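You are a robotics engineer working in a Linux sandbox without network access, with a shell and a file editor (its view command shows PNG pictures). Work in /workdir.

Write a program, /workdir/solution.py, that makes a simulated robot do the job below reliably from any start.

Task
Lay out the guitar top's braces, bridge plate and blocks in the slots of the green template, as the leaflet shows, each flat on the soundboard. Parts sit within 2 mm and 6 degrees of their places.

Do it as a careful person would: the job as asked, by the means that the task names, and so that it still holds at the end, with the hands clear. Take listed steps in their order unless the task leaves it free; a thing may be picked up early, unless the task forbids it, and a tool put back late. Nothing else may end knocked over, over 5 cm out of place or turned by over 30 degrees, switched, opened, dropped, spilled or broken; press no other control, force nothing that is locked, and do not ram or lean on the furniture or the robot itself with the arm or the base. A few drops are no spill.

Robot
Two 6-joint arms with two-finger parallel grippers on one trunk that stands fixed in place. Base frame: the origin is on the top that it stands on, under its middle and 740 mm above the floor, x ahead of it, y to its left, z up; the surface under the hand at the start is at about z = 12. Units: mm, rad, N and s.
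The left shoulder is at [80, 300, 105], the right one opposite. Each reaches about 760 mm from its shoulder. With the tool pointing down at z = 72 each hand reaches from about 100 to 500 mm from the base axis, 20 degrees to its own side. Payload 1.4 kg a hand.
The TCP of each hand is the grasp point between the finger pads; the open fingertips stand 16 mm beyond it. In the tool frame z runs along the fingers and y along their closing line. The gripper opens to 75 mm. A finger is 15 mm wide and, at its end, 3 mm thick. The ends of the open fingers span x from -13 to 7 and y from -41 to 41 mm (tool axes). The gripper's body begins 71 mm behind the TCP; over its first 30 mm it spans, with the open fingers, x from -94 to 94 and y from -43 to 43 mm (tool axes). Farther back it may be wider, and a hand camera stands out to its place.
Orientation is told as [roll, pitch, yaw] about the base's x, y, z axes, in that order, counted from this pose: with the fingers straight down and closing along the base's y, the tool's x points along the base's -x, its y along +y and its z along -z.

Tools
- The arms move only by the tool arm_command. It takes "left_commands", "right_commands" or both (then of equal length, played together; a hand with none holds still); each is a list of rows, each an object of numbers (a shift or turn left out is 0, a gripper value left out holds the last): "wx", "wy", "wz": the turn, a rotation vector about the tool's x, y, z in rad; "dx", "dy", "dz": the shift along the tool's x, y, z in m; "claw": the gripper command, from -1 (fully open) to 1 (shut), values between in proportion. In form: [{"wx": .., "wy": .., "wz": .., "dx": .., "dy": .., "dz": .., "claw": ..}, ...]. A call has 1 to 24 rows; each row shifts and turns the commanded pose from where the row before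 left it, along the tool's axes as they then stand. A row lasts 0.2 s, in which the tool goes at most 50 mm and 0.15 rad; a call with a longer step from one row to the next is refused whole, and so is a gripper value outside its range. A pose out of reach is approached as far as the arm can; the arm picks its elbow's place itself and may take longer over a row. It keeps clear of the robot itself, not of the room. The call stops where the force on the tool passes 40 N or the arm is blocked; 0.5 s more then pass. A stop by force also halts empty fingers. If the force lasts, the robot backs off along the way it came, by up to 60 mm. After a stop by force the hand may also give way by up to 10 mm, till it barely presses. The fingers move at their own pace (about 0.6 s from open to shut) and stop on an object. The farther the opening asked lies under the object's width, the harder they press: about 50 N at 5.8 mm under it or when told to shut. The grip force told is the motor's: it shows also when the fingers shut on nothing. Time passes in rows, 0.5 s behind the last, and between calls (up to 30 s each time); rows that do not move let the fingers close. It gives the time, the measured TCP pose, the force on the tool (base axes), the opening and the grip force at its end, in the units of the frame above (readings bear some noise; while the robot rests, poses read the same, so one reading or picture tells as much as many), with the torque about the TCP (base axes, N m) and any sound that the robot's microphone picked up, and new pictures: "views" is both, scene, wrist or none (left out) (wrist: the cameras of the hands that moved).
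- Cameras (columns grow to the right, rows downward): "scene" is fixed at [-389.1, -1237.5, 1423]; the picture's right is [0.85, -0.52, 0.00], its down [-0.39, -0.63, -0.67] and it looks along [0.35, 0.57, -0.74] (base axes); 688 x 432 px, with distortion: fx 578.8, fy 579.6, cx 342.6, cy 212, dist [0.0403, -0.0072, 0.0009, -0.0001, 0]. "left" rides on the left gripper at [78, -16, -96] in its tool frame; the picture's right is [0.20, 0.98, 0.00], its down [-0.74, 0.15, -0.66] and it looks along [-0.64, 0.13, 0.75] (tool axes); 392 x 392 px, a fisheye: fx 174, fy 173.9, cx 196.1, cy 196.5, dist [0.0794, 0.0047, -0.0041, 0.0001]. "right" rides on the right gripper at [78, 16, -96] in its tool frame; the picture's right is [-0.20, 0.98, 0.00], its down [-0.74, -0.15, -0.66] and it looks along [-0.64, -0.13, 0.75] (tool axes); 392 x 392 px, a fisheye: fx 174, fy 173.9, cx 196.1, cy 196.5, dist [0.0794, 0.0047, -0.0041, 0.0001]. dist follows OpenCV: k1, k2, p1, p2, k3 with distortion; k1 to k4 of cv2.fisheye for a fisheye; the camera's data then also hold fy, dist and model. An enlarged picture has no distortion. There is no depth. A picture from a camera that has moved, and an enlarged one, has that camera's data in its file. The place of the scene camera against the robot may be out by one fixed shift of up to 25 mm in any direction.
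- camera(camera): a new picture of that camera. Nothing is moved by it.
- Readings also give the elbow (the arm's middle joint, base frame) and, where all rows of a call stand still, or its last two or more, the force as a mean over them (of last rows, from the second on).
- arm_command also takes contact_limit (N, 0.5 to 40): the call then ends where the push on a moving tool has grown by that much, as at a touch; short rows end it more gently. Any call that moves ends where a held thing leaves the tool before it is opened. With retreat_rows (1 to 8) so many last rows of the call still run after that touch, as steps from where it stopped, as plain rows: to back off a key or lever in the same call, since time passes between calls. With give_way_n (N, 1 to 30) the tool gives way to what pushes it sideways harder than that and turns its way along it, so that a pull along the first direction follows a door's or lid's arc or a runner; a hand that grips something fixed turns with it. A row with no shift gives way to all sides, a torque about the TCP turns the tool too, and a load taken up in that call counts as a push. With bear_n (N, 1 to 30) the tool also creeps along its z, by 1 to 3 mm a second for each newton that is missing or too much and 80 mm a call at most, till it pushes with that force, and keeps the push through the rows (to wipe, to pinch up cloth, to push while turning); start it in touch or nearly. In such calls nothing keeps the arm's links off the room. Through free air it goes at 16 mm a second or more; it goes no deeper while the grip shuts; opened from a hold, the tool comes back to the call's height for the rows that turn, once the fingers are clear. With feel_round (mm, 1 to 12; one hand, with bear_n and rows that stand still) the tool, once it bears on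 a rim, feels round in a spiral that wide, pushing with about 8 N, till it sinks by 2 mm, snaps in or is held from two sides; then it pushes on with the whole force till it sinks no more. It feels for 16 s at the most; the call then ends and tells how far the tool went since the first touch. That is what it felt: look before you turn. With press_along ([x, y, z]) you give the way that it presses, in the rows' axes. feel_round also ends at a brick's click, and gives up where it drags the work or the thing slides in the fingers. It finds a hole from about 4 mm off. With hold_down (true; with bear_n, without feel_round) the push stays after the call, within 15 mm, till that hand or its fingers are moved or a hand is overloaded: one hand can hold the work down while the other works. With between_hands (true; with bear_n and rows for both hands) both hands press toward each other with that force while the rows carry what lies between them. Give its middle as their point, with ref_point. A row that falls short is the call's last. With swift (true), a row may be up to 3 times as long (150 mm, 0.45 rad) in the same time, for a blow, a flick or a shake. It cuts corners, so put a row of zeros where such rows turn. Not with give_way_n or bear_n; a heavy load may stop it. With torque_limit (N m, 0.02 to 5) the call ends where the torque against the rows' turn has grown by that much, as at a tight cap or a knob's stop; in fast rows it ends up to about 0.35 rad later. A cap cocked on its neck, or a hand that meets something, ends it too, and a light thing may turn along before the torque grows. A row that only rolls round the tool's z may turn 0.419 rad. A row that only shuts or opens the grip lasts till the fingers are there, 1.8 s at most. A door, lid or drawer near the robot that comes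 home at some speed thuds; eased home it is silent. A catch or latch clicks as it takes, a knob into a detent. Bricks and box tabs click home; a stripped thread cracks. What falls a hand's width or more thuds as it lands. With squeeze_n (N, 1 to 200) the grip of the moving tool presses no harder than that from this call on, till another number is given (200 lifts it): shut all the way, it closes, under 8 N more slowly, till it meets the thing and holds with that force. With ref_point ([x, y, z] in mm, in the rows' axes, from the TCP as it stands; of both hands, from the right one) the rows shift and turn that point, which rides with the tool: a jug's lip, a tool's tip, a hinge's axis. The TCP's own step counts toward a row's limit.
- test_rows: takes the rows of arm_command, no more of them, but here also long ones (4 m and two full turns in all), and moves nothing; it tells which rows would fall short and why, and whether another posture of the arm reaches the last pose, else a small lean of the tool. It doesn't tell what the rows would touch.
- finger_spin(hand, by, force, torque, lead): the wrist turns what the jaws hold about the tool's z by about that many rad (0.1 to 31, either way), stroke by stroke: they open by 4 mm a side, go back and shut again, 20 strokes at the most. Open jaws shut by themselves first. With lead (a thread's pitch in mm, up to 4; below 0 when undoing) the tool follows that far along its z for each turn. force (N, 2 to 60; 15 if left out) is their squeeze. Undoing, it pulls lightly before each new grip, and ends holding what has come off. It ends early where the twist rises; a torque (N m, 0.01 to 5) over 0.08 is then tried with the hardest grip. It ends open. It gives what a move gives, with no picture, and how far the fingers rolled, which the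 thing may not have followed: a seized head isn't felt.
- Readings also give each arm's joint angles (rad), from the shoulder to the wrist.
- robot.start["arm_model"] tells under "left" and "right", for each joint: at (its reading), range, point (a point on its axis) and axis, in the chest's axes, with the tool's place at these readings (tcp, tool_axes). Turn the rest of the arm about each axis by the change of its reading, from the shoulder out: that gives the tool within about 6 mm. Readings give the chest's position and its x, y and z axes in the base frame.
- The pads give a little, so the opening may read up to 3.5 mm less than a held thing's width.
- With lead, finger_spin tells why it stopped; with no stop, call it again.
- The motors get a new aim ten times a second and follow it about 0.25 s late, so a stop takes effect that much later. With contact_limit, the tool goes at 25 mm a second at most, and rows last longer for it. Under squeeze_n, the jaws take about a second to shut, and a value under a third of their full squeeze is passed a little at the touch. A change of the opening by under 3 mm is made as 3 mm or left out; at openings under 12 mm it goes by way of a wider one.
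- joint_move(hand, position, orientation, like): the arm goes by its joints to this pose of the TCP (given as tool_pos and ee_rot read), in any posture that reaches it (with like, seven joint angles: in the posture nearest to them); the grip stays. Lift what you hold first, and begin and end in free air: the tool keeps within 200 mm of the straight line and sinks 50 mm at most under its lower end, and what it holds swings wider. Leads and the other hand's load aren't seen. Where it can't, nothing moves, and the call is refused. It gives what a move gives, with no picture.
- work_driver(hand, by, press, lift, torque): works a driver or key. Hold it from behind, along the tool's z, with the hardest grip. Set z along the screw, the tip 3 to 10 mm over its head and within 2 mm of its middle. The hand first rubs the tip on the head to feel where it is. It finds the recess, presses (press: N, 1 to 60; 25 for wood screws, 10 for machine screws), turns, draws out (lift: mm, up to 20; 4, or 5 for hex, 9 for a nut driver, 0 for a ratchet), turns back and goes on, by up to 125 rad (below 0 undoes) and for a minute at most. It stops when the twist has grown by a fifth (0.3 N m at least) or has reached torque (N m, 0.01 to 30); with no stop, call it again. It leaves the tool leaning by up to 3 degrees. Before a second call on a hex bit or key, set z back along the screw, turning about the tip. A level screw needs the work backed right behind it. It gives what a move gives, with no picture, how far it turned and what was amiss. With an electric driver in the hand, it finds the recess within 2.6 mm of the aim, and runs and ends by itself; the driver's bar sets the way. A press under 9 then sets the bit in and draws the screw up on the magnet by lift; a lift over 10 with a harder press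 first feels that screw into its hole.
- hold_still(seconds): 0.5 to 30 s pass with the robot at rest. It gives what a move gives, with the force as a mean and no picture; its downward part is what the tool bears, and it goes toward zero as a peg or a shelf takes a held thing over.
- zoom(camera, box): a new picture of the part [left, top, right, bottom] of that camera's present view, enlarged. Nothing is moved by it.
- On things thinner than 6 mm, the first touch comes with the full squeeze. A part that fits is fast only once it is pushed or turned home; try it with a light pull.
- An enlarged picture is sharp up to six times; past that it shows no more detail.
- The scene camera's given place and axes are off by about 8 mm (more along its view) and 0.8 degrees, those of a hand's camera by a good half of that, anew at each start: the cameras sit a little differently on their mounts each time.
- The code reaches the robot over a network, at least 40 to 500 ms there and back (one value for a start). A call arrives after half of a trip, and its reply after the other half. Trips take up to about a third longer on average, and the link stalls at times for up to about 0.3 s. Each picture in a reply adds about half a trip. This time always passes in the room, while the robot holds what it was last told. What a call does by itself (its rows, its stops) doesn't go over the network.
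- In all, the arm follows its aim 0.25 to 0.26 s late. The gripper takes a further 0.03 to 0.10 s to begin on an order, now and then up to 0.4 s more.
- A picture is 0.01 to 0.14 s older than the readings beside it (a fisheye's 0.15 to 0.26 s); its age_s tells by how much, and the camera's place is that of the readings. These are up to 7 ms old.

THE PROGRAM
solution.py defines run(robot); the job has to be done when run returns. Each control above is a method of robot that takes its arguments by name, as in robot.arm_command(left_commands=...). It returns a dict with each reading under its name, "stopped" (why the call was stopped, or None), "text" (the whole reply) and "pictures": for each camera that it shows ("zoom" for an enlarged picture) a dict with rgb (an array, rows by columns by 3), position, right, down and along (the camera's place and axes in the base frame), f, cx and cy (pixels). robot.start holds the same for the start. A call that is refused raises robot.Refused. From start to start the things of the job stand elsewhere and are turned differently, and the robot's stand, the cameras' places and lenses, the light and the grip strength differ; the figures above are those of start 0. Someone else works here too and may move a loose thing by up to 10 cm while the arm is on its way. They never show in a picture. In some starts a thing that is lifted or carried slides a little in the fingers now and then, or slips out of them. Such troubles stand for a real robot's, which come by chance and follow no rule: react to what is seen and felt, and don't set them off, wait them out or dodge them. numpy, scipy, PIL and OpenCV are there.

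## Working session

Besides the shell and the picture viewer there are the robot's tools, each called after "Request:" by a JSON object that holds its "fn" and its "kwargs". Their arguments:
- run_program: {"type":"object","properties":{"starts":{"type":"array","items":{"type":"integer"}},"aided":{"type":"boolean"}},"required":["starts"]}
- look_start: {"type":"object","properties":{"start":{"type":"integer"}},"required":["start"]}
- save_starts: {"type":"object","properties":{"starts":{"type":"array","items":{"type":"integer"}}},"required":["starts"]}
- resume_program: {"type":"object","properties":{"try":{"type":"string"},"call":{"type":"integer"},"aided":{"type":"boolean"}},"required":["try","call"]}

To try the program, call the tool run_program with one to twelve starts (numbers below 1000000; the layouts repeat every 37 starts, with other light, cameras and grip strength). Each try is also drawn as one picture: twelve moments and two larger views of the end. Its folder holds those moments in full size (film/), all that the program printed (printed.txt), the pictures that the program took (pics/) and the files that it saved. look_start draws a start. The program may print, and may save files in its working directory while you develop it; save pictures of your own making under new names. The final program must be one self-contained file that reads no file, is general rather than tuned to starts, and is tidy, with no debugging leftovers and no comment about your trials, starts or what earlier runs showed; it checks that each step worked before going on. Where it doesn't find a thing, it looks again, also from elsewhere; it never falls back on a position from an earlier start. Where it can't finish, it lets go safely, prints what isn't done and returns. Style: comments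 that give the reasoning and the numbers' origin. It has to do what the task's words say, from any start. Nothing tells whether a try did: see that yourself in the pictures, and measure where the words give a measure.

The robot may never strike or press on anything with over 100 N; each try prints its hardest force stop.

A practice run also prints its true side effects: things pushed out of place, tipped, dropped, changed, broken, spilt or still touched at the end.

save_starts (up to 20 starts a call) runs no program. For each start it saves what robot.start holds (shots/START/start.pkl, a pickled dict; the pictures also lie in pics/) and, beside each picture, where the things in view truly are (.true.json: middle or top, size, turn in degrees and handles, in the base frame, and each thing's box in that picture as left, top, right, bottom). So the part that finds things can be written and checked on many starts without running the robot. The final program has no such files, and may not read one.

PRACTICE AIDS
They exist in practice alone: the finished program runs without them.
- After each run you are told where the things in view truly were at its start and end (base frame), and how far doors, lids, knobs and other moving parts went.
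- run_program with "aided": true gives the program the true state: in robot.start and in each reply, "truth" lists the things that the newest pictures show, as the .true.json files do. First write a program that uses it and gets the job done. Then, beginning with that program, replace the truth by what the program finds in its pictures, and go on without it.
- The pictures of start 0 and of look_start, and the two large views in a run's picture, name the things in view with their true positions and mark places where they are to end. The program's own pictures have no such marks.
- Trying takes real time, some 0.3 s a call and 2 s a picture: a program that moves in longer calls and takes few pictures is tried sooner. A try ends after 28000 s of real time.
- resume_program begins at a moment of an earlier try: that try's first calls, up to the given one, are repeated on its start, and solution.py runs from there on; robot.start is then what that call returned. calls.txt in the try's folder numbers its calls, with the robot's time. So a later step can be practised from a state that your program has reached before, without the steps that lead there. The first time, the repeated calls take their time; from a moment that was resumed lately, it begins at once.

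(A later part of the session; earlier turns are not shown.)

```bash
cd /workdir && cat src/30*
```

```text
# ----------------------------------------------------------------------------------------------
# Pictures, and fitting a model's edges to them
# ----------------------------------------------------------------------------------------------

FINGERTIP_Z = 16.0  # the fingertips' place along the tool's z
FINGERTIP_X = (-5.0, 7.0)  # the span of their flat end
# A finger's cross-sections, from pictures of it: tool z, tool x of its back edge, its thickness.
FINGER_SECTIONS = np.array([(FINGERTIP_Z, FINGERTIP_X[0], 3), (-14, -37, 8), (-40, -85, 20), (-56, -94, 26)])


def hull_planes(points):
    return np.unique(ConvexHull(points).equations.round(6), axis=0)


def moved_planes(planes, pose):
    return planes @ inverse(pose)


FINGER_PIECES = [hull_planes([(x, y, z) for z, back, thick in pair for x in (back, FINGERTIP_X[1]) for y in (0, thick)])
                 for pair in zip(FINGER_SECTIONS, FINGER_SECTIONS[1:])]
GRIPPER_BODY = hull_planes(list(itertools.product((-94, 7), (-50, 50), (-56, -260))))


def gripper_solids(tool, opening):
    """The gripper as convex pieces, each given by its planes in the base frame."""
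    solids = [moved_planes(GRIPPER_BODY, tool)]
    for side in (-1, 1):
        finger = tool @ np.diag([1, side, 1, 1]) @ shift(y=opening / 2)
        solids += [moved_planes(piece, finger) for piece in FINGER_PIECES]
    return solids


def hidden(eye, points, solids, margin):
    """Which points lie behind or in one of the convex solids, these being grown by the margin."""
    result = np.zeros(points.shape[:-1], bool)
    for planes in solids:
        at_eye = planes[:, :3] @ eye + planes[:, 3] - margin
        fall = at_eye - (points @ planes[:, :3].T + planes[:, 3] - margin)
        crossing = at_eye / np.where(fall == 0, 1e-9, fall)
        result |= np.where(fall >= 0, crossing, 0).max(-1) < np.minimum(np.where(fall < 0, crossing, 1).min(-1), 1)
    return result


def sample(image, pixels, outside=0.0):
    flat = np.ascontiguousarray(pixels.reshape(len(pixels), -1, 2), np.float32)
    values = cv2.remap(image, flat, None, cv2.INTER_LINEAR, borderValue=(outside,) * 4)
    return values.reshape(pixels.shape[:-1] + image.shape[2:])


def greenness(rgb):
    """About 0.2 on the template, 0 on grey and pale things, -0.1 on the bench."""
    return (rgb[..., 1] - rgb[..., 0]) / (rgb[..., 1] + rgb[..., 0] + 20)


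class View:
    """A picture with its lens, and with the state of the arm if a hand's camera took it."""

    def __init__(self, picture, arm=None):
        self.rgb = picture["rgb"].astype(np.float32)
        self.size = np.array(self.rgb.shape[1::-1])
        self.focal = np.array([picture["f"], picture.get("fy", picture["f"])])
        self.centre = np.array([picture["cx"], picture["cy"]])
        self.lens, self.dist = picture.get("model"), picture.get("dist")
        self.pose = frame(np.transpose([picture[axis] for axis in ("right", "down", "along")]), picture["position"])
        self.gripper = []
        self.number = picture.get("number")  #DEV
        if arm is not None:
            self.side, self.q, self.opening = arm.side, arm.q, arm.opening
            self.anchor(arm)

    def anchor(self, arm):
        """Set the camera's pose by the arm's present calibration."""
        self.tool = arm.frames(self.q)[-1]
        self.pose = self.tool @ arm.mount
        self.gripper = gripper_solids(self.tool, self.opening)

    @property
    def eye(self):
        return self.pose[:3, 3]

    def project(self, points):
        local = (points - self.eye) @ self.pose[:3, :3]
        if self.lens == "fisheye":
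            radius = norm(local[..., :2]) + 1e-9
            angle = np.arctan2(radius, local[..., 2])
            bent = angle * np.polyval([*self.dist[::-1], 1], np.minimum(angle ** 2, 2))
            plane = local[..., :2] * (bent / radius)[..., None]
        else:
            plane = local[..., :2] / np.maximum(local[..., 2:], 1e-3)
            if self.lens is not None:  # the tangential terms come to under half a pixel
                square = np.minimum(dot(plane, plane), 2)[..., None]
                plane = plane * (1 + square * (self.dist[0] + square * self.dist[1]))
        return plane * self.focal + self.centre

    def rays(self, pixels):
        plane = (pixels - self.centre) / self.focal
        radius = norm(plane)[..., None] + 1e-9
        angles = np.linspace(0, 1.35, 400)
        probes = place(self.pose, np.c_[np.sin(angles), 0 * angles, np.cos(angles)])
        angle = np.interp(radius, (self.project(probes)[:, 0] - self.centre[0]) / self.focal[0], angles)
        return np.concatenate([plane / radius * np.sin(angle), np.cos(angle)], -1) @ self.pose[:3, :3].T

    def on_level(self, pixels, z):
        """Where the pixels' rays meet a level plane."""
        rays = self.rays(pixels)
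        return self.eye + rays * ((z - self.eye[2]) / np.minimum(rays[..., 2:], -0.02))

    def framed(self, pixels, border=3):
        inside = ((pixels > border) & (pixels < self.size - 1 - border)).all(-1)
        if self.lens == "fisheye":  # its image circle is 1.2 focal lengths in radius
            inside &= norm(pixels - self.centre) < 1.2 * self.focal[0] - border
        return inside

    def shows(self, points, solids=(), margin=1.5):
        return self.framed(self.project(points)) & ~hidden(self.eye, points, [*self.gripper, *solids], margin)

    def clear_pixels(self, margin):
        """A mask of the pixels that show neither the gripper nor the rim of the lens."""
        coarse = np.stack(np.meshgrid(*(np.arange(1.5, n, 4) for n in self.size)), -1)
        clear = self.framed(coarse, 0) & ~hidden(self.eye, self.eye + 400 * self.rays(coarse), self.gripper, margin)
        return cv2.resize(clear.astype(np.float32), self.size) > 0.8


class Fit:
    """A fitted pose, the share of visible edge points that agree with it, and its information."""

    def __init__(self, pose, share=0.0, count=0, information=None, error=np.inf):
        self.pose, self.share, self.count, self.information, self.error = pose, share, count, information, error


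def slope_of(profiles):
    return gaussian_filter1d(profiles, 1.6, axis=1, order=1, mode="nearest")


def find_edges(target, view, pose, reach):
    """Search across each of the target's visible edge points, up to `reach` mm, for its edge.

    Gives the points, the edges' normals and places in the picture (nan if not found), and the
    pixels per mm.
    """
    points, ways, outward, kinds = target.edges(view, pose)
    there = place(pose, points)
    pixels = view.project(there)
    normals = unit((view.project(place(pose, points + 0.3 * ways)) - pixels)[:, ::-1] * [1, -1])
    normals *= np.sign(dot(view.project(place(pose, points + 0.3 * outward)) - pixels, normals))[:, None]
    scale = norm(edge_gradient(view, pose, points, normals))
    if len(points) == 0:
        return points, normals, pixels, scale
    limit = np.clip(reach * scale, 1.5, 40)[:, None]
    steps = np.arange(-np.ceil(limit.max()) - 3, np.ceil(limit.max()) + 3.1, 0.5)
    lines = pixels[:, None] + normals[:, None] * steps[:, None]
    profiles = np.mean([sample(view.rgb, lines + normals[:, None, ::-1] * [aside, -aside]) for aside in (-1.3, 0, 1.3)], 0)
    smooth = gaussian_filter1d(profiles, 1.2, axis=1, mode="nearest")
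    slope, plausible = target.judge(view, profiles, np.roll(smooth, 4, 1), np.roll(smooth, -4, 1), kinds)
    peaks = (slope >= np.roll(slope, 1, 1)) & (slope > np.roll(slope, -1, 1)) & (abs(steps) <= limit)
    merit = peaks * plausible * np.sqrt(abs(slope)) / (1 + 2 * (steps / limit) ** 2)
    best, rows = np.clip(merit.argmax(1), 1, len(steps) - 2), np.arange(len(points))
    before, at, after = slope[rows, best - 1], slope[rows, best], slope[rows, best + 1]
    offset = steps[best] + 0.25 * (before - after) / np.minimum(before - 2 * at + after, -1e-6)
    offset[merit.max(1) == 0] = np.nan
    return points, normals, pixels + normals * offset[:, None], scale


def edge_gradient(view, pose, points, normals):
    """Pixels along the normals for each mm that the points move along their own frame's axes."""
    pixels = view.project(place(pose, points + 0.05 * np.vstack([np.zeros(3), np.eye(3)])[:, None]))
    return dot(pixels[1:] - pixels[0], normals).T / 0.05


FREE = (100, 100, 100, 1, 1, 1)


def fit_edges(target, views, pose, reaches, spread=FREE, expected=None):
    """Move a pose till the target's edges lie on those in the views.

    `reaches` are the search widths of the rounds; `spread` is how far (mm and rad, in its own
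    axes) the pose may well lie from the expected one. Blur makes bright things look larger, so
    each view has a common offset of its edges as a further unknown.
    """
    expected = pose if expected is None else expected
    stiffness = np.r_[1 / np.square(spread), np.full(len(views), 1 / 0.3 ** 2)]
    swell = np.zeros(len(views))
    for reach in reaches:
        found = [find_edges(target, view, pose, reach) for view in views]
        scale = np.concatenate([entry[3] for entry in found])
        if len(scale) < 8:
            return Fit(pose)
        # An edge is good to 0.15 px and 0.1 mm. Neighbouring points err alike, so ten count as one.
        noise = np.hypot(0.15, 0.1 * scale)
        tolerance = np.maximum(3 * noise, reach * scale / 3)
        for _ in range(3):
            rows, errors = [], []
            for k, (view, (points, normals, pixels, _)) in enumerate(zip(views, found)):
                gradient = edge_gradient(view, pose, points, normals)
                rows.append(np.c_[gradient, np.cross(points, gradient), np.eye(len(views))[[k] * len(points)]])
                errors.append(dot(view.project(place(pose, points)) - pixels, normals) + swell[k])
            rows, errors = np.vstack(rows), np.nan_to_num(np.concatenate(errors), nan=1e4)
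            weights = 1 / (1 + (errors / tolerance) ** 2) ** 2 / (10 * noise ** 2)
            normal = rows.T @ (rows * weights[:, None]) + np.diag(stiffness)
            strain = np.r_[to_twist(inverse(expected) @ pose), swell]
            step = -np.linalg.solve(normal, rows.T @ (weights * errors) + stiffness * strain)
            pose, swell = pose @ from_twist(step), swell + step[6:]
    agree = abs(errors) < 3.5 * noise
    information = inverse(inverse(normal)[:6, :6])
    return Fit(pose, agree.mean(), agree.sum(), information, np.minimum(abs(errors) / noise, 5).mean())


class Fingers:
    """The outline of both fingers as their own hand's camera sees it, in the tool's frame."""

    OUTER = [(7, 3.05, 13.5), (7, 8.1, -14), (7, 16.75, -34)]
    END = [(6.5, 0.6, 16), (6.5, 2.4, 16)]
    PAD_BEHIND = [(4, 0, 16), (-5, 0, 16), (-15, 0.2, 6)]  # the outline where the pad faces the camera
    PAD_FRONT = [(7, -0.1, 14), (7, -0.1, 0)]

    def edges(self, view, pose):
        eye = place(inverse(pose), view.eye)
        samples = []
        for side in (-1, 1):
            pad = self.PAD_BEHIND if side * eye[1] < view.opening / 2 else self.PAD_FRONT
            for line, outward in ((self.OUTER, (0, 1, 0)), (self.END, (0.7, 0, 0.7)), (pad, (0, -1, 0))):
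                line = np.array(line, float) + [0, view.opening / 2, 0]
                for a, b in zip(line, line[1:]):
                    for along in np.linspace(0.1, 0.9, 12):
                        samples.append(np.array([a + (b - a) * along, unit(b - a), outward]) * [1, side, 1])
        samples = np.array(samples)
        samples = samples[view.framed(view.project(place(pose, samples[:, 0])))]
        return samples[:, 0], samples[:, 1], samples[:, 2], None

    def judge(self, view, profiles, inner, outer, kinds):
        slope = norm(slope_of(profiles))
        grey = np.ptp(inner, axis=-1) < 0.25 * inner.max(-1) + 6
        return slope, grey & (inner.max(-1) < 130) & (outer.max(-1) > inner.max(-1) - 5) & (slope > 1.2)

    def fit(self, views):
        """The tool's pose in views taken from one place at different openings."""
        # The camera sits up to some 12 mm off its told place: try all shifts that show in a picture.
        tool = views[0].tool
        tip = np.array(self.END[0])
        sight = unit(tip - place(inverse(tool), views[0].eye))
        axes = np.array([sight, (0, 1, 0), unit(np.cross(sight, (0, 1, 0)))])
        span = np.arange(-13, 13.1, 0.8125)
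        shifts = np.array(list(itertools.product(span[::2], span, span))) @ axes
        merit = 0
        for view in views:
            points, _, outward, _ = self.edges(view, tool)
            shade = np.log(cv2.GaussianBlur(view.rgb, (0, 0), 1.2) + 10)
            inner, outer = (sample(shade, view.project(place(tool, (points + sign * outward)[1::4, None] + shifts)), np.nan)
                            for sign in (-0.9, 0.9))
            brighter = outer.max(-1) > inner.max(-1)
            merit += np.nan_to_num(brighter * np.tanh(3 * norm(outer - inner)) * (np.ptp(inner, axis=-1) < 0.3)).sum(0)
        start = tool @ shift(*shifts[merit.argmax()])
        return fit_edges(self, views, start, (2, 1.5, 1, 0.7, 0.5), (8, 8, 8, 0.01, 0.01, 0.01), tool)


class Template:
    """The edges of the green template: its outline, the sound hole and the slots still empty."""

    def __init__(self):
        angles = np.radians(np.arange(0, 360, 15))
        hole = np.c_[SOUND_HOLE[0] + SOUND_HOLE[1] * np.cos(angles), SOUND_HOLE[1] * np.sin(angles)]
        self.rims = [slot.rim for slot in SLOTS] + [hole, OUTLINE]  # green lies to the right of each
        samples = []
        for number, rim in enumerate(self.rims):
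            for a, b in zip(rim, np.roll(rim, -1, 0)):
                way, length = unit(b - a), norm(b - a)
                for along in np.linspace(2.2, length - 2.2, max(2, int(length / 4))):
                    samples.append([*(a + way * along), 0, *way, 0, -way[1], way[0], 0, number])
        samples = np.array(samples)
        samples = samples[abs(samples[:, :2]).sum(1) > 9]  # there is no edge where the slots cross
        self.points, self.ways, self.outward = samples[:, :3], samples[:, 3:6], samples[:, 6:9]
        self.rim_numbers = samples[:, 9].astype(int)
        self.solids = []  # what lies or is held over it

    def edges(self, view, pose):
        sight = place(inverse(pose), view.eye) - self.points
        facing = dot(sight, self.outward)
        # Where the green wall of a cut shows, the green ends at that wall's foot.
        points = self.points - np.outer(facing > 0, SLOT_DEPTH * UP)
        # Leave out slots of which too narrow a strip of floor shows to find its two edges apart.
        floor = np.where(self.rim_numbers < len(SLOTS), 7.8, 20) - SLOT_DEPTH * abs(facing) / sight[:, 2]
        strip = norm(view.project(place(pose, points + self.outward)) - view.project(place(pose, points))) * floor
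        use = np.flatnonzero(strip > 3)
        use = use[view.shows(place(pose, points[use]), self.solids, 2.0)]
        return points[use], self.ways[use], self.outward[use], None

    def judge(self, view, profiles, inner, outer, kinds):
        slope = slope_of(profiles[..., 0])
        return slope, (greenness(inner) > 0.06) & (greenness(outer) < greenness(inner) - 0.05) & (slope > 1.5)

    def search(self, view, middle, span, yaws):
        """Slide the template over the view as seen from above; gives the best pose for each yaw, best first."""
        cell = 3.0
        steps = np.arange(-span - 300, span + 300.1, cell)
        ground = np.stack([*np.meshgrid(middle[0] + steps, middle[1] + steps), np.full((len(steps),) * 2, TEMPLATE_HEIGHT)], -1)
        blue = np.maximum(view.rgb[..., 2] - view.rgb[..., 1], 0) / (view.rgb[..., 1] + 10)
        green = np.clip(10 * (greenness(view.rgb) - blue / 2) - 0.3, -1, 1) * view.clear_pixels(10)
        plan = sample(green, view.project(ground))
        found = []
        for yaw in yaws:
            stamp = np.zeros((201, 201), np.float32)
            board = [(BOARD[i][0], BOARD[j][1]) for i, j in ((0, 0), (0, 1), (1, 1), (1, 0))]
            for rim, value in [(np.array(board) * 1.12, -1), (OUTLINE, 1)] + [(rim, -1) for rim in self.rims[:-1]]:
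                corners = rim @ turn(2, yaw)[:2, :2].T / cell + 100
                cv2.fillPoly(stamp, [corners.round().astype(np.int32)], value)
            _, merit, _, (column, row) = cv2.minMaxLoc(cv2.matchTemplate(plan, stamp, cv2.TM_CCORR))
            found.append((merit, flat_pose(*ground[row + 100, column + 100], yaw)))
        return [pose for _, pose in sorted(found, key=lambda entry: -entry[0])]

    def find(self, views, guess, span):
        """Fit the template to views from one place, when it may lie `span` mm off the guess."""
        fit = fit_edges(self, views, guess, (5, 3, 1.5, 1))
        if fit.share < 0.7:
            yaws = yaw_of(guess) + np.radians(np.arange(-8, 8.1, 2))
            for start in self.search(views[0], guess[:2, 3], span, yaws)[:3]:
                fit = max(fit, fit_edges(self, views, start, (12, 8, 5, 3, 1.5, 1)), key=lambda f: f.share)
        return fit
```

```bash
cd /workdir && cat src/35* src/40*
```

```text
# ----------------------------------------------------------------------------------------------
# Seeing the wooden parts
# ----------------------------------------------------------------------------------------------

def tint(rgb):
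    """A hue that neither shade nor the bench's grain changes: pale wood lies some 0.07 over the
    bench's, red wood 0.15 or more under it, the template far over it."""
    return np.log(rgb + 5) @ np.array([-0.65, 1, -0.35], np.float32)


def warmth(rgb):
    """About 0.3 on the bench and on pale wood, 0 on grey things."""
    return np.log(rgb + 5) @ np.array([1, 0, -1], np.float32)


def wood_masks(view):
    """How much each pixel looks like pale wood, red wood and bare bench (0 to 1)."""
    rgb = cv2.GaussianBlur(view.rgb, (0, 0), 0.8 if view.lens else 1.3)
    hue, warm, clear = tint(rgb), warmth(rgb), view.clear_pixels(2)
    bench = clear & (warm > 0.15) & (abs(hue + 0.035) < 0.055)
    usual_hue, usual_warmth = (np.median(hue[bench]), np.median(warm[bench])) if bench.mean() > 0.1 else (-0.04, 0.3)
    hue, grey = hue - usual_hue, (warm < usual_warmth - 0.17) & (rgb[..., 1] < 235)
    pale = np.clip((hue - 0.02) / 0.03, 0, 1) * ~grey * (greenness(rgb) < 0.05)
    red = np.clip((-hue - 0.05) / 0.05, 0, 1)
    return {"pale": (pale * clear).astype(np.float32), "red": (red * clear).astype(np.float32),
            "bench": ((1 - pale) * (1 - red) * (clear & ~grey & (hue < 0.05))).astype(np.float32)}


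class Silhouette:
    """The outline of a part, less what the given solids hide."""

    def __init__(self, shape, solids=()):
        self.shape, self.solids = shape, solids

    def rim(self, eyes):
        """For eyes in the part's frame: which edge points are on the outline, and the way out of it."""
        shape = self.shape
        sight = eyes[..., None, :] - shape.edge_points
        outward = unit(np.cross(shape.edge_ways, sight))
        outward *= np.sign(dot(outward, shape.faces_a + shape.faces_b))[..., None]
        return dot(sight, shape.faces_a) * dot(sight, shape.faces_b) < 0, outward

    def edges(self, view, pose):
        shape = self.shape
        use, outward = self.rim(place(inverse(pose), view.eye))
        # The outline runs along the rounding of an edge, a little inside the sharp corner.
        axis = (shape.faces_a + shape.faces_b) / (1 + dot(shape.faces_a, shape.faces_b))[:, None]
        points = shape.edge_points + EDGE_ROUNDING * (outward - axis)
        use &= view.shows(place(pose, points), self.solids)
        return points[use], shape.edge_ways[use], outward[use], None

    def judge(self, view, profiles, inner, outer, kinds):
        change = slope_of(profiles)
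        slope = np.hypot(change.mean(-1), 3 * (change[..., 1] - change[..., 0]))
        step = tint(inner) - tint(outer)
        if self.shape.wood == "red":
            return slope, (tint(inner) < -0.09) & (step < -0.05)
        wooden = (abs(tint(inner) - 0.05) < 0.085) & (warmth(inner) > 0.03) & (slope > 0.6)
        apart = (step > 0.025) | (step < -0.08) | (warmth(inner) - warmth(outer) > 0.12)
        return slope, wooden * np.where(apart, 1, 0.15 * (outer[..., 1] < 0.8 * inner[..., 1]))

    def match(self, view, mask, poses, reach, every=1):
        """For each pose, the share of the outline that has wood `reach` mm inside and none outside."""
        use, outward = self.rim(place_each(inverse(poses), view.eye[None])[:, 0])
        use, outward, points = use[:, ::every], outward[:, ::every], self.shape.edge_points[::every]
        inner, outer = (sample(mask, view.project(place_each(poses, points + way * outward))) for way in (-reach, reach))
        return (use * inner * (1 - outer)).sum(1) / use.sum(1)

    def search(self, view, mask, poses, spread, random):
        """Improve the best of the poses by ever smaller random steps."""
        for scale, reach in ((1, 3), (0.5, 2.5), (0.25, 1.5), (0.12, 1), (0, 0.7)):
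            pixels_per_mm = view.focal[0] / norm(poses[0, :3, 3] - view.eye)
            soft = cv2.GaussianBlur(mask, (0, 0), 0.6 * reach * pixels_per_mm)
            best = poses[np.argsort(-self.match(view, soft, poses, reach, 2))[:5]]
            poses = np.array([*best, *(pose @ from_twist(twist) for pose in best
                                       for twist in random.normal(size=(30, 6)) * spread * scale)])
        return poses[0]


def resting_spread(pose, aside, height, yaw, tilt):
    """How far a resting part may be off, in its own axes, whichever face it lies on."""
    upright = abs(pose[2, :3]) > 0.7
    return np.r_[np.where(upright, height, aside), np.where(upright, yaw, tilt)]


class Patch:
    """A patch of wood colour in a view, laid out on the level of what lies on the bench."""

    def __init__(self, view, wood, pixels, floor):
        self.wood, self.eye, self.floor = wood, view.eye, floor
        self.points = view.on_level(pixels[::len(pixels) // 400 + 1], floor + (7 if wood == "pale" else 20))
        self.middle = self.points.mean(0)
        self.distance = norm(self.middle - self.eye)
        self.area = len(pixels) * (self.distance / view.focal[0]) ** 2
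        self.looks = 0

    def ends(self, random):
        """The ends of its longest straight stretch: two parts that touch make one patch."""
        a, b = self.points[random.integers(len(self.points), size=(2, 80))]
        near = norm(np.cross(self.points[:, None] - a, unit(b - a))) < (11 if self.wood == "pale" else 40)
        points = self.points[near[:, (near.sum(0) * (norm(b - a) > 5)).argmax()]]
        way = np.linalg.svd(points - points.mean(0), full_matrices=False)[2][0]
        along = (points - points.mean(0)) @ way
        return points.mean(0) + np.outer([along.min(), along.max()], way)


def patches_in(view, masks, where, floor=0.0):
    patches = []
    for wood in ("pale", "red"):
        count, labels, stats, _ = cv2.connectedComponentsWithStats(((masks[wood] > 0.5) & where).astype(np.uint8))
        patches += [Patch(view, wood, np.argwhere(labels == label)[:, ::-1], floor)
                    for label in range(1, count) if stats[label, cv2.CC_STAT_AREA] >= 8]
    return [patch for patch in patches if (120 if patch.wood == "pale" else 500) < patch.area < 25000]


def recognise(view, mask, patch, shapes, solids, random):
    """Which of the shapes makes a patch in an enlarged view, and in which pose; None if none does."""
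    a, b = patch.ends(random)
    count, found = 300, []
    for shape in shapes:
        if shape.wood != patch.wood or shape.wood == "pale" and abs(norm(b - a) - shape.length) > 12 + 0.1 * shape.length:
            continue
        outline, loose = Silhouette(shape, solids), shape is FLAT_BRACE  # it may lean on its stand
        yaws = np.arctan2(*(b - a)[1::-1]) + np.pi * np.arange(count) + random.normal(0, 4 / shape.length, count)
        if shape.height > LOW_THINGS:
            yaws = random.uniform(0, np.pi, count)
        # Upright, and then on a stand if it is thin, or else fallen on its side.
        for roll, lift in ((0, 0), (0, STAND_HEIGHT) if shape.thin else (np.pi / 2, 0)):
            height = patch.floor + lift + (shape.width if roll else shape.height) / 2
            middle = view.eye + ((a + b) / 2 - view.eye) * (view.eye[2] - height) / (view.eye[2] - a[2])
            poses = (flat_pose(*random.normal(middle, (3, 3, 2), (count, 3)).T, yaws)
                     @ turn(0, random.normal(roll, 0.4 * loose, count)) @ shift(*-shape.middle))
            spread = resting_spread(turn(0, roll), 2.5, 2, 4 / shape.length, 0.005) + loose * np.array([0, 0, 0, 0.2, 0.02, 0])
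            start = outline.search(view, mask, poses, spread, random)
            fit = fit_edges(outline, [view], start, (4, 2, 1.2, 0.8, 0.5), 2 * spread)
            if fit.count > 25:
                found.append((fit.error + 0.3 * roll, fit.share, shape, fit.pose))
    found.sort(key=lambda entry: entry[0])
    log('recognise', patch.wood, patch.middle.round(), round(norm(b - a)), [(e[2].name, round(float(e[0]), 2), round(float(e[1]), 2), pp(e[3])[2:4].tolist()) for e in found[:3]])  #DEV
    keep('recognise', view, patch.points, patch.wood, [e[2:] for e in found[:1]])  #DEV
    return found[0][2:] if found and found[0][1] > 0.65 else None


def notch_signs(view, pose):
    """How much a cross brace's look changes where a notch may be: (top, foot) by (at -x, at +x)."""
    side = np.sign(place(inverse(pose), view.eye)[1]) * LOWER_CROSS.width / 2
    steps = np.arange(-14, 14.1, 0.5)
    signs = np.zeros((2, 2))
    for row, lines in enumerate(([(y, LOWER_CROSS.height) for y in (-2, 0, 2)], [(side, z) for z in (3, 4.5, 6)])):
        for column, x in enumerate((NOTCH_X, -NOTCH_X)):
            rgb = sample(view.rgb, view.project(place(pose, [[(x + step, y, z) for step in steps] for y, z in lines]))).mean(0)
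            looks = gaussian_filter1d(np.c_[np.log(rgb[:, 1] + 5), 3 * tint(rgb)], 2, axis=0)
            change = norm(looks - np.median(looks[abs(steps) > 8], 0))
            signs[row, column] = np.percentile(change[abs(steps) < 6], 75) - change[abs(steps) > 8].mean()
    return signs


# ----------------------------------------------------------------------------------------------
# An arm: its moves, its camera and its calibration
# ----------------------------------------------------------------------------------------------

class Setback(Exception):
    """A step did not work; whoever catches this looks at things anew."""


class Arm:
    """`q`, `goal` and `aim` are joint angles as read, as wanted and as commanded."""

    FULL_OPENING = 75.0
    ROW_UNITS = np.array([1000, 1000, 1000, 1, 1, 1])
    FRICTION = np.array([1.5, 2.5, 2, 9, 9, 8]) / 1000  # how far each joint stops short of its aim
    STIFFNESS = np.array([400, 400, 400, 18, 18, 18]) * 1000  # N mm for each rad that it lags

    def __init__(self, robot, side):
        start = robot.start
        self.robot, self.side = robot, side
        chest = frame(np.transpose(start["chest axes"]), start["chest position"])
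        self.linkage = Linkage(start["arm_model"][side], chest)
        self.zero, self.stand = np.zeros(6), np.eye(4)  # the errors of the joints' zeros and of the foot
        self.note(start)
        self.aim = self.goal = self.q
        self.first_picture = start["pictures"][side]
        self.mount = self.finger_mount = inverse(self.linkage.tool(self.q)) @ View(self.first_picture).pose
        self.part = self.grip = None  # what it holds, and that part's pose in the tool's frame

    def note(self, reply):
        read = frame(Rotation.from_euler("xyz", reply[f"{self.side}_ee_rot"]).as_matrix(), reply[f"{self.side}_tool_pos"])
        self.q = self.linkage.solve(read @ TOOL_DOWN)
        self.opening = reply[f"{self.side}_width"]
        self.force = np.array(reply.get(f"{self.side}_mean force", reply[f"{self.side}_ft_force"]))

    def frames(self, q):
        """Where the links truly are at these readings."""
        return [self.stand @ pose for pose in self.linkage.frames(q + self.zero + self.linkage.sag(q))]

    @property
    def tool(self):
        return self.frames(self.q)[-1]

    def solve(self, tool):
        """The readings at which the tool truly has these poses."""
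        q = self.linkage.solve(inverse(self.stand) @ tool) - self.zero
        return q - self.linkage.sag(q - self.linkage.sag(q))

    def send(self, aims, opening=None, **options):
        """Play one row for each aim."""
        if self.linkage.room(aims[-1]) < -0.01:
            raise Setback(f"the {self.side} arm does not reach that far")
        for first in range(0, len(aims), 24):
            rows, commanded = [], self.linkage.tool(self.aim)
            for pose in self.linkage.tool(np.array(aims[first:first + 24])):
                # The robot rounds a row to 0.1 mm and 0.1 mrad; the next row makes up for that.
                step = (to_twist(inverse(commanded) @ pose) / self.ROW_UNITS).round(4)
                commanded = commanded @ from_twist(step * self.ROW_UNITS)
                rows.append(dict(zip(("dx", "dy", "dz", "wx", "wy", "wz"), step.tolist())))
            if opening is not None:
                rows[0]["claw"] = float(np.clip(1 - 2 * opening / self.FULL_OPENING, -1, 1))
            try:
                reply = self.robot.arm_command(**{f"{self.side}_commands": rows}, **options)
            except self.robot.Refused as refusal:
                raise Setback(f"a move was refused: {refusal}")
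            self.note(reply)
            keep('send', self.side, self.aim, self.linkage.solve(commanded), self.q, np.array(aims[first:first + 24]), self.force, reply['text'])  #DEV
            stopped = reply["stopped"] or next((reply[key] for key in reply if "out of reach" in key), None)
            if not stopped and norm((self.linkage.tool(self.q) - commanded)[:3, 3]) > 20:
                stopped = "the hand is far from its aim"
            self.aim = self.linkage.solve(commanded)
            if stopped:
                self.aim = self.goal = self.q
                log('stop', stopped)  #DEV
                raise Setback(f"the {self.side} arm was stopped: {stopped}")

    def follow(self, postures, pace=35.0, rest=3):
        """Go through postures at up to `pace` mm a row, easing in and out, and come to rest."""
        corners = np.array([self.goal, *postures])
        dense = np.vstack([corners[:1], *(np.linspace(a, b, 21)[1:] for a, b in zip(corners, corners[1:]))])
        poses = self.linkage.tool(dense)
        steps = to_twist(inverse(poses[:-1]) @ poses[1:])
        effort = np.r_[0, np.cumsum(np.maximum(norm(steps[:, :3]) / pace, norm(steps[:, 3:]) / (0.03 + pace / 340)))]
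        count = int(np.ceil(effort[-1])) + 2
        speeds = np.minimum(np.minimum(np.arange(1, count + 1), np.arange(count, 0, -1)), 3)
        marks = np.cumsum(speeds) / speeds.sum() * effort[-1]
        aims, lead = [], self.aim - self.goal
        for goal in np.transpose([np.interp(marks, effort, angles) for angles in dense.T]):
            # Each joint is aimed ahead by what its friction holds it back.
            lead = np.clip(lead + 10 * (goal - self.goal), -self.FRICTION, self.FRICTION)
            self.goal = goal
            aims.append(goal + lead)
        self.send([*aims, *[aims[-1]] * rest])

    def settle(self):
        """Shake the friction out of the joints, which shows where the robot really aims.

        All rows are relative, so without this a small difference would never be made good.
        """
        self.send([self.goal + self.FRICTION * size for size in np.repeat([2.5, -2, 1.5, -1.1, 0.7, 0], 2)])
        off = to_twist(inverse(self.linkage.tool(self.aim)) @ self.linkage.tool(self.q))
        log('settle', tw(from_twist(off)))  #DEV
        trust = 1 if norm(off * [1, 1, 1, 200, 200, 200]) > 2.5 else 0.5  # any call scatters by half a mm
        self.aim = self.goal = self.aim + trust * (self.q - self.aim)

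    def pushing(self, tool, point, force):
        """The posture to aim at so that the hand, if stopped in this pose, pushes so hard at a point."""
        q = self.solve(tool)
        return q + np.r_[force, np.cross(point - tool[:3, 3], force)] @ self.linkage.jacobian(q) / self.STIFFNESS

    def glide(self, *tools, pace=12.0, rest=1):
        """Go through tool poses that lie near each other."""
        self.follow(self.solve(np.array(tools)), pace, rest)
        log('glide off', (self.tool - tools[-1])[:3, 3].round(1), 'dq', (1000 * (self.q - self.goal)).round(), 'F', self.force)  #DEV

    def lower(self, tool, depth):
        """Come down to a pose and go on by steps till the hand lags and bears on something."""
        self.glide(tool, pace=6)
        free_force, free_lag = min(self.force[2], 3), min((self.tool - tool)[2, 3], 1)
        for sunk in np.arange(2, depth + 1.5, 1.5):
            self.glide(shift(z=-sunk) @ tool)
            lag = (self.tool - tool)[2, 3] + sunk
            if lag - free_lag > 1.3 and self.force[2] - free_force > 3:
                return True
            free_lag = min(free_lag, (lag + free_lag) / 2)
        return False

    def open_to(self, opening, squeeze=200):
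        self.send([self.aim] * 3, opening, squeeze_n=squeeze)

    def look(self):
        return View(self.robot.camera(camera=self.side)["pictures"][self.side], self)

    def zoom(self, points, least=0.19):
        """An enlarged view of the points, at least so many rad to each side (0.19 is six times)."""
        lens = View(self.first_picture, self)

        def window(points):
            local = place(inverse(lens.pose), points)
            plane = local[:, :2] / np.maximum(local[:, 2:], 0.05 * norm(local)[:, None])
            return np.array([plane.min(0), plane.max(0)])

        # The picture spans the box's corners without the fisheye's bend, so work back from that span.
        low, high = np.clip(window(points), -1.9, 1.9)
        middle = (low + high) / 2
        wanted = middle + np.array([[-1], [1]]) * np.clip(0.55 * max(high - low), least * np.hypot(1, norm(middle)), 1.3)
        centre = lens.project(place(lens.pose, (*middle, 1)))
        box = least_squares(lambda box: (window(lens.eye + lens.rays(box[[[0, 1], [0, 3], [2, 1], [2, 3]]])) - wanted).ravel(),
                            np.clip(np.r_[centre - 8, centre + 8], 1, lens.size[0] - 1), bounds=(0, lens.size[0])).x
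        log('box', box, wanted.ravel())  #DEV
        return View(self.robot.zoom(camera=self.side, box=box.tolist())["pictures"]["zoom"], self)

    def find_mount(self):
        """See where the camera truly sits by looking at the fingers at three openings."""
        views = []
        for opening in (self.FULL_OPENING, 40, 10):
            self.open_to(opening)
            views.append(self.zoom(place(self.tool, [(7, y, z) for y in (-42, 42) for z in (20, -10)])))
        fit = Fingers().fit(views)
        log('mount', self.side, fit.share, tw(inverse(views[0].tool) @ fit.pose))  #DEV
        if fit.share > 0.7:
            self.mount = self.finger_mount = inverse(fit.pose) @ views[0].pose
        return fit.share > 0.7


class Calibration:
    """The errors of both arms and the template's pose, from sightings of the template and the bench."""

    # How large an arm's errors may well be: joint zeros, the pose of its foot, its camera's mount.
    SPREAD = np.array([0.02, 0.012, 0.012, 0.04, 0.04, 0.04, 8, 4, 2, 0.01, 0.025, 0.001, 0.2, 0.2, 0.2, 0.006, 0.006, 0.006])

    def __init__(self, arms, template_pose):
        self.arms, self.template_pose = arms, template_pose
        self.sightings = {arm.side: [] for arm in arms}
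        self.levels = {arm.side: [] for arm in arms}
        self.values = np.r_[template_pose[:3, 3], yaw_of(template_pose), np.zeros(len(self.SPREAD) * len(arms))]

    def add(self, view, fit):
        camera = inverse(fit.pose) @ view.pose
        # The fit's uncertainty, carried over to the camera, plus the arm's own play (1 mm, 4 mrad).
        back = camera[:3, :3].T
        carry = np.block([[back, back @ np.cross(camera[:3, 3], np.eye(3))], [np.zeros((3, 3)), back]])
        spread = carry @ inverse(fit.information) @ carry.T + np.diag([1] * 3 + [0.004 ** 2] * 3)
        self.sightings[view.side].append((view.q, camera, inverse(np.linalg.cholesky(spread))))

    def add_level(self, arm, point, doubt):
        """Note that a point, as the arm now sees or feels it, lies on the bench."""
        self.levels[arm.side].append((arm.q, place(inverse(arm.tool), [point]), doubt))

    @staticmethod
    def unpack(arm, errors):
        foot = shift(*arm.linkage.foot)
        return errors[:6], foot @ from_twist(errors[6:12]) @ inverse(foot), from_twist(errors[12:]) @ arm.finger_mount

    def misfit(self, values):
        template = flat_pose(*values[:4])
        misfits = [[(values[2] - TEMPLATE_HEIGHT) / 0.3]]
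        for arm, errors in zip(self.arms, values[4:].reshape(len(self.arms), -1)):
            zero, stand, mount = self.unpack(arm, errors)
            misfits.append(errors / self.SPREAD)
            if self.sightings[arm.side]:
                q, cameras, weights = map(np.array, zip(*self.sightings[arm.side]))
                tools = stand @ arm.linkage.tool(q + zero + arm.linkage.sag(q))
                misfits.append((weights @ to_twist(inverse(template @ cameras) @ tools @ mount)[..., None]).ravel())
            if self.levels[arm.side]:
                q, points, doubts = map(np.array, zip(*self.levels[arm.side]))
                tools = stand @ arm.linkage.tool(q + zero + arm.linkage.sag(q))
                misfits.append(place_each(tools, points)[:, 0, 2] / doubts)
        return np.concatenate(misfits)

    def solve(self):
        self.values = least_squares(self.misfit, self.values, loss="soft_l1", f_scale=2, x_scale="jac", max_nfev=15).x
        self.template_pose = flat_pose(*self.values[:4])
        for arm, errors in zip(self.arms, self.values[4:].reshape(len(self.arms), -1)):
            arm.zero, arm.stand, arm.mount = self.unpack(arm, errors)
```

```bash
cd /workdir && cat src/50* src/55*
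```

```text
# ----------------------------------------------------------------------------------------------
# Free space, and ways through it
# ----------------------------------------------------------------------------------------------

# Balls (tool x, y, z, radius) that cover the gripper with its camera, and a finger from its pad out.
HAND_BALLS = np.array([(x, y, -72, 20) for x in (-78, -44, -10) for y in (-28, 0, 28)]
                      + [(-44, 0, -110, 45), (-44, 0, -166, 50), (45, 0, -100, 20), (84, 14, -104, 22), (84, -14, -104, 22)])
FINGER_BALLS = np.array([(x, radius, z, radius) for z, back, radius in
                         ((14.4, -3.5, 1.6), (8, -10, 2.2), (0, -18, 3), (-14, -33, 4.2), (-28, -55, 7.5), (-45, -80, 11))
                         for x in np.linspace(back, FINGERTIP_X[1] - radius, 3)])


def hand_balls(opening):
    finger = FINGER_BALLS + [0, opening / 2, 0, 0]
    return np.vstack([HAND_BALLS, finger, finger * [1, -1, 1, 1]])


def ground_mask(view, doubt=0.0):
    """The pixels that show the bench, the template, or something small with bench all round it.

    Those within `doubt` (rad) of anything else are left out.
    """
    rgb, clear = cv2.GaussianBlur(view.rgb, (0, 0), 0.8), view.clear_pixels(3)
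    warm = (rgb[..., :2].max(-1) + 8) / (rgb[..., 2] + 8) > 1.18  # wall, floor and paper stay under 1.1
    mask = ((warm | (greenness(rgb) > 0.08) & (rgb[..., 1] > rgb[..., 2])) & clear).astype(np.uint8)
    outlines = cv2.findContours(cv2.erode(mask, None), cv2.RETR_EXTERNAL, cv2.CHAIN_APPROX_SIMPLE)[0]
    # Drawings on the leaflets have these colours too, but make small patches.
    large = [outline for outline in outlines if cv2.contourArea(outline) > 0.08 * mask.size]
    mask = cv2.dilate(cv2.drawContours(np.zeros_like(mask), large, -1, 1, cv2.FILLED), None) > 0
    return mask & (distance_transform_edt(mask | ~clear) > doubt * view.focal[0])


class Space:
    """What the arms must keep clear of: the robot, the parts, and all that was not seen to be free.

    A line of sight that ends on the bench runs through free air, and nothing hangs over the bench.
    So each cell of a plan keeps the lowest height at which such a line has crossed it.
    """

    CELL, LAYER = 10.0, 20.0
    CORNER = np.array([-300.0, -1150.0, 0.0])
    FOLD_RADIUS, FOLD_HEIGHT = 265.0, 240.0  # the room round and over its foot that a folded arm takes

    def __init__(self, arms):
        self.arms, self.parts = arms, []
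        self.cells = self.CORNER + self.CELL * np.stack([*np.mgrid[:126, :231], np.zeros((126, 231))], -1)
        self.levels = np.arange(0, 641, self.LAYER)
        self.random = np.random.default_rng(0)
        self.forget()

    def forget(self):
        self.free_from = np.full(self.cells.shape[:2], np.inf)
        for arm in self.arms:
            self.free_from[norm(self.cells - arm.linkage.foot) < self.FOLD_RADIUS] = self.FOLD_HEIGHT
        # The robot's base has its own model, and behind it there is only the open room.
        self.free_from[(self.distance_to_base(self.cells) < 40) | (self.cells[..., 0] < 0)] = 0
        self.distances = None

    def carve(self, view, doubt=0.0):
        mask = ground_mask(view, doubt).astype(np.float32)
        for z in self.levels[self.levels < view.eye[2] - 30]:
            points = self.cells + z * UP
            steep = norm(points - view.eye) < 2.6 * (view.eye[2] - z)  # flat lines magnify any error
            self.free_from[(self.free_from > z) & steep & (sample(mask, view.project(points)) > 0.9)] = z
        self.distances = None

    def distance_to_unseen(self, points):
        if self.distances is None:
            free = self.levels >= np.where(self.free_from > 40, self.free_from, 0)[..., None]
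            self.distances = distance_transform_edt(free, (self.CELL, self.CELL, self.LAYER)) - self.CELL / 2
        index = (points - self.CORNER) / (self.CELL, self.CELL, self.LAYER)
        return map_coordinates(self.distances, np.moveaxis(index, -1, 0), order=1, mode="nearest")

    def distance_to_base(self, points):
        """From the mast, and from the arms' feet with their plates (sizes from pictures)."""
        distances = [box_distance(points, np.eye(4), (-300, -45, 0), (45, 45, 900))]
        for foot in (arm.linkage.foot for arm in self.arms):
            distances += [segment_distance(points, foot, foot + 105 * UP) - 55,
                          box_distance(points, shift(*foot), (-37, -101, 0), (37, 101, 22))]
        return np.minimum.reduce(distances)

    def distance_to_robot(self, points, moving):
        distance = self.distance_to_base(points)
        for arm in self.arms:
            if arm is not moving:
                joints = [pose[:3, 3] for pose in arm.frames(arm.q)[1:]] + [(arm.tool @ arm.mount)[:3, 3]]
                for a, b in zip(joints, joints[1:]):
                    distance = np.minimum(distance, segment_distance(points, a, b) - 85)
        return distance

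    def distance_to_parts(self, points, but=None):
        distance = np.full(points.shape[:-1], 1e3)
        for part in self.parts:
            if part is not but:
                half = part.shape.size / 2
                distance = np.minimum(distance, box_distance(points, part.pose, half * [-1, -1, 0], half * [1, 1, 2]))
        return distance

    def clearance(self, arm, postures, opening, part=None, grip=None, floor=LOW_THINGS):
        """For each posture, the least gap between the arm, with its load, and anything else."""
        _, shoulder, elbow, forearm, _, tool = arm.frames(postures)
        shoulder, elbow, forearm = (pose[:, None, :3, 3] for pose in (shoulder, elbow, forearm))
        balls = hand_balls(opening)
        points, radii = place_each(tool, balls[:, :3]), balls[:, 3]
        if grip is not None:
            load = place_each(tool @ grip, part.shape.outline)
            points, radii = np.concatenate([points, load], 1), np.r_[radii, np.zeros(load.shape[1])]
        own = (segment_distance(points, shoulder, elbow) - 42 - radii).min(1)
        links = elbow + (forearm - elbow) * np.linspace(0, 1, 5)[:, None]
        points, radii = np.concatenate([points, links], 1), np.r_[radii, 45, 45, 45, 45, 50]
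        gaps = np.minimum.reduce([self.distance_to_unseen(points), self.distance_to_robot(points, arm),
                                  self.distance_to_parts(points, part), points[..., 2] - floor])
        return np.minimum(own, (gaps - radii).min(1))

    def route(self, arm, goal, floor=LOW_THINGS):
        """Postures that lead to the goal: the shortest free way through a net of random ones."""
        def clearance(postures):
            return self.clearance(arm, postures, arm.opening, arm.part, arm.grip, floor)

        ends = np.array([arm.q, goal])
        for count, scatter in ((0, 0), (200, 0.12), (500, 0.3), (1000, 0.6)):
            mixes = self.random.uniform(size=(count, 1)) + self.random.normal(0, scatter, (count, 4))[:, [0, 1, 1, 1, 2, 3]]
            nodes = ends[0] + np.clip(mixes, 0, 1) * (ends[1] - ends[0])
            nodes += self.random.normal(0, scatter, (count, 6)) * [0.3, 1, 1, 0.6, 0.3, 0.6]
            nodes = nodes[arm.linkage.room(nodes) > 0.06]
            nodes = np.vstack([ends, nodes])
            margins = np.minimum(clearance(nodes) - 1, 12)
            usable = np.r_[0, 1, 2 + np.flatnonzero(margins[2:] == 12)[:70]]
            nodes, margins = nodes[usable], margins[usable]
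            swing = norm((nodes[:, None] - nodes) * [450, 450, 350, 260, 200, 160])  # about the way in mm
            height = arm.linkage.tool(nodes)[:, 2, 3]
            cost = (swing + 20) * (1 + (height[:, None] + height) / (200 if arm.part else 2000))
            free = set()
            for _ in range(250):
                previous, way = dijkstra(cost, indices=1, return_predecessors=True)[1], [0]
                if previous[0] < 0:
                    break
                while way[-1] != 1:
                    a, b = way[-1], previous[way[-1]]
                    steps = int(swing[a, b] / 12) + 2
                    if (a, b) not in free:
                        if (clearance(np.linspace(nodes[a], nodes[b], steps)) < np.linspace(margins[a], margins[b], steps)).any():
                            cost[a, b] = cost[b, a] = np.inf
                            break
                        free.add((a, b))
                    way.append(b)
                else:
                    return nodes[way[1:]]
        raise Setback(f"no free way for the {arm.side} arm")

    def viewpoints(self, arm, points, distance, toward, spin, floor):
        """Postures from which the camera sees the points from about that way and distance, best first."""
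        count = 3000
        ways = unit(toward + self.random.normal(size=(count, 3)) * self.random.uniform(0, 0.6, (count, 1)))
        spans = distance * np.exp(self.random.normal(0.1, 0.3, count))
        # The gripper and the lens leave a window of 0.35 by 0.8 rad to each side, 0.1 rad off the tool's z.
        eyes = (shift(*(points.mean(0) + ways * spans[:, None]).T) @ turn(2, np.arctan2(ways[:, 1], ways[:, 0]))
                @ turn(1, np.arccos(ways[:, 2])) @ turn(2, self.random.uniform(-np.pi, np.pi, count)) @ TOOL_DOWN)
        postures = arm.solve(eyes @ turn(1, 0.1) @ shift(*-arm.mount[:3, 3]))
        outside = (abs(unit(place_each(inverse(eyes), points))[..., :2]) - (0.3, 0.6)).max((1, 2)).clip(0)
        cost = 3 * norm(ways - toward) + 3 * abs(np.log(spans / distance)) + 0.25 * norm(postures - arm.q) + 30 * outside
        if spin is not None:
            cost += abs(postures[:, 5] - spin)
        postures = postures[np.argsort(cost)]
        postures = postures[arm.linkage.room(postures) > 0.06]
        return postures[self.clearance(arm, postures, arm.opening, floor=floor) > 15]


# ----------------------------------------------------------------------------------------------
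# Grasps
# ----------------------------------------------------------------------------------------------

GRASP = np.dtype([("tool", float, (4, 4)),  # the tool's pose in the part's frame before the fingers shut
                  ("grip", float, (4, 4)),  # the part's pose in the tool's frame after that
                  ("opening", float), ("tips", float),  # the fingertips' height over the part's underside
                  ("cost", float), ("square", bool)])


def grasps_of(shape, square):
    """Ways to take a part across its width, best first.

    A square grasp meets both sides flat and leaves free what goes into the slot. The others reach
    farther: the hand rolls over the part or stands askew to it, and the squeeze turns it straight.
    """
    thin, tall = shape.thin, shape.height > LOW_THINGS
    span = max(0, shape.length / 2 - 30) * (0.6 if square else 0.8)
    pitches = np.arange(-8, 9, 4) if square and thin else np.arange(-20, 56, 5)
    rolls = [0] if square else [-6, 0, 6] if thin else np.arange(-40, 41, 8)
    skews = [0] if square or shape.width > 15 else np.arange(-50, 51, 10)
    flip, offset, pitch, roll, skew = (values.ravel() for values in np.meshgrid(
        (0, np.pi), np.unique(np.linspace(-span, span, 13 if square else 5)), *map(np.radians, (pitches, rolls, skews))))
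    tips = shape.height - 25 if tall else min(shape.height / 2, 6.5) if square else 0.0
    overlap = shape.height - tips - 3
    gap = (shape.width * np.cos(roll) + overlap * abs(np.sin(roll))) / np.cos(skew) + 2 * overlap * abs(np.tan(skew))
    opening = gap + np.where((roll == 0) | tall, 13, 6)
    # The middle between the fingertips lies over the lowest corner of a tip by this much:
    height = tips + 6 * abs(np.sin(pitch)) * np.cos(roll) + (not tall) * (opening / 2 + 3) * abs(np.sin(roll))
    over = shape.height - height
    hand = TOOL_DOWN @ turn(1, -pitch) @ shift(-np.mean(FINGERTIP_X), 0, -FINGERTIP_Z)
    depth = over * np.cos(roll) - (shape.width - over * abs(np.tan(roll))) / 2 * abs(np.sin(roll))
    grasps = np.recarray(len(flip), GRASP)
    grasps.tool = turn(2, flip) @ shift(offset) @ turn(2, skew) @ shift(0, over / 2 * np.tan(roll), height) @ turn(0, roll) @ hand
    grasps.grip = inverse(turn(2, flip) @ shift(offset, 0, shape.height - depth) @ hand)
    grasps.opening, grasps.tips, grasps.square = opening, tips, square
    # The camera should see the end that points its way; its view ends 0.36 rad off the tool's z.
    end = place_each(grasps.grip @ turn(2, flip), np.array([[-shape.length / 2, 0, 0]]))[:, 0] - (78, 0, -96)
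    unseen = np.maximum(np.arctan2(end[:, 0], end[:, 2]) - 0.33, 0)
    grasps.cost = (3 * pitch ** 2 + (offset / 50) ** 2 + 30 * square * unseen
                   + 150 / min(shape.height - 6, 16) * roll ** 2 + shape.length / 15 * skew ** 2)
    along = offset * np.cos(flip)
    top = np.interp(shape.length / 2 - abs(along), (0, shape.taper + 1e-6), (TOE_HEIGHT, shape.height))
    usable = (opening < 70) & (depth + 4 * abs(np.sin(pitch)) - shape.height + top > (1.5 if thin else 3.5))
    if shape.notch:
        usable &= abs(along - NOTCH_X) > 17
    return grasps[usable][np.argsort(grasps.cost[usable], kind="stable")]
```

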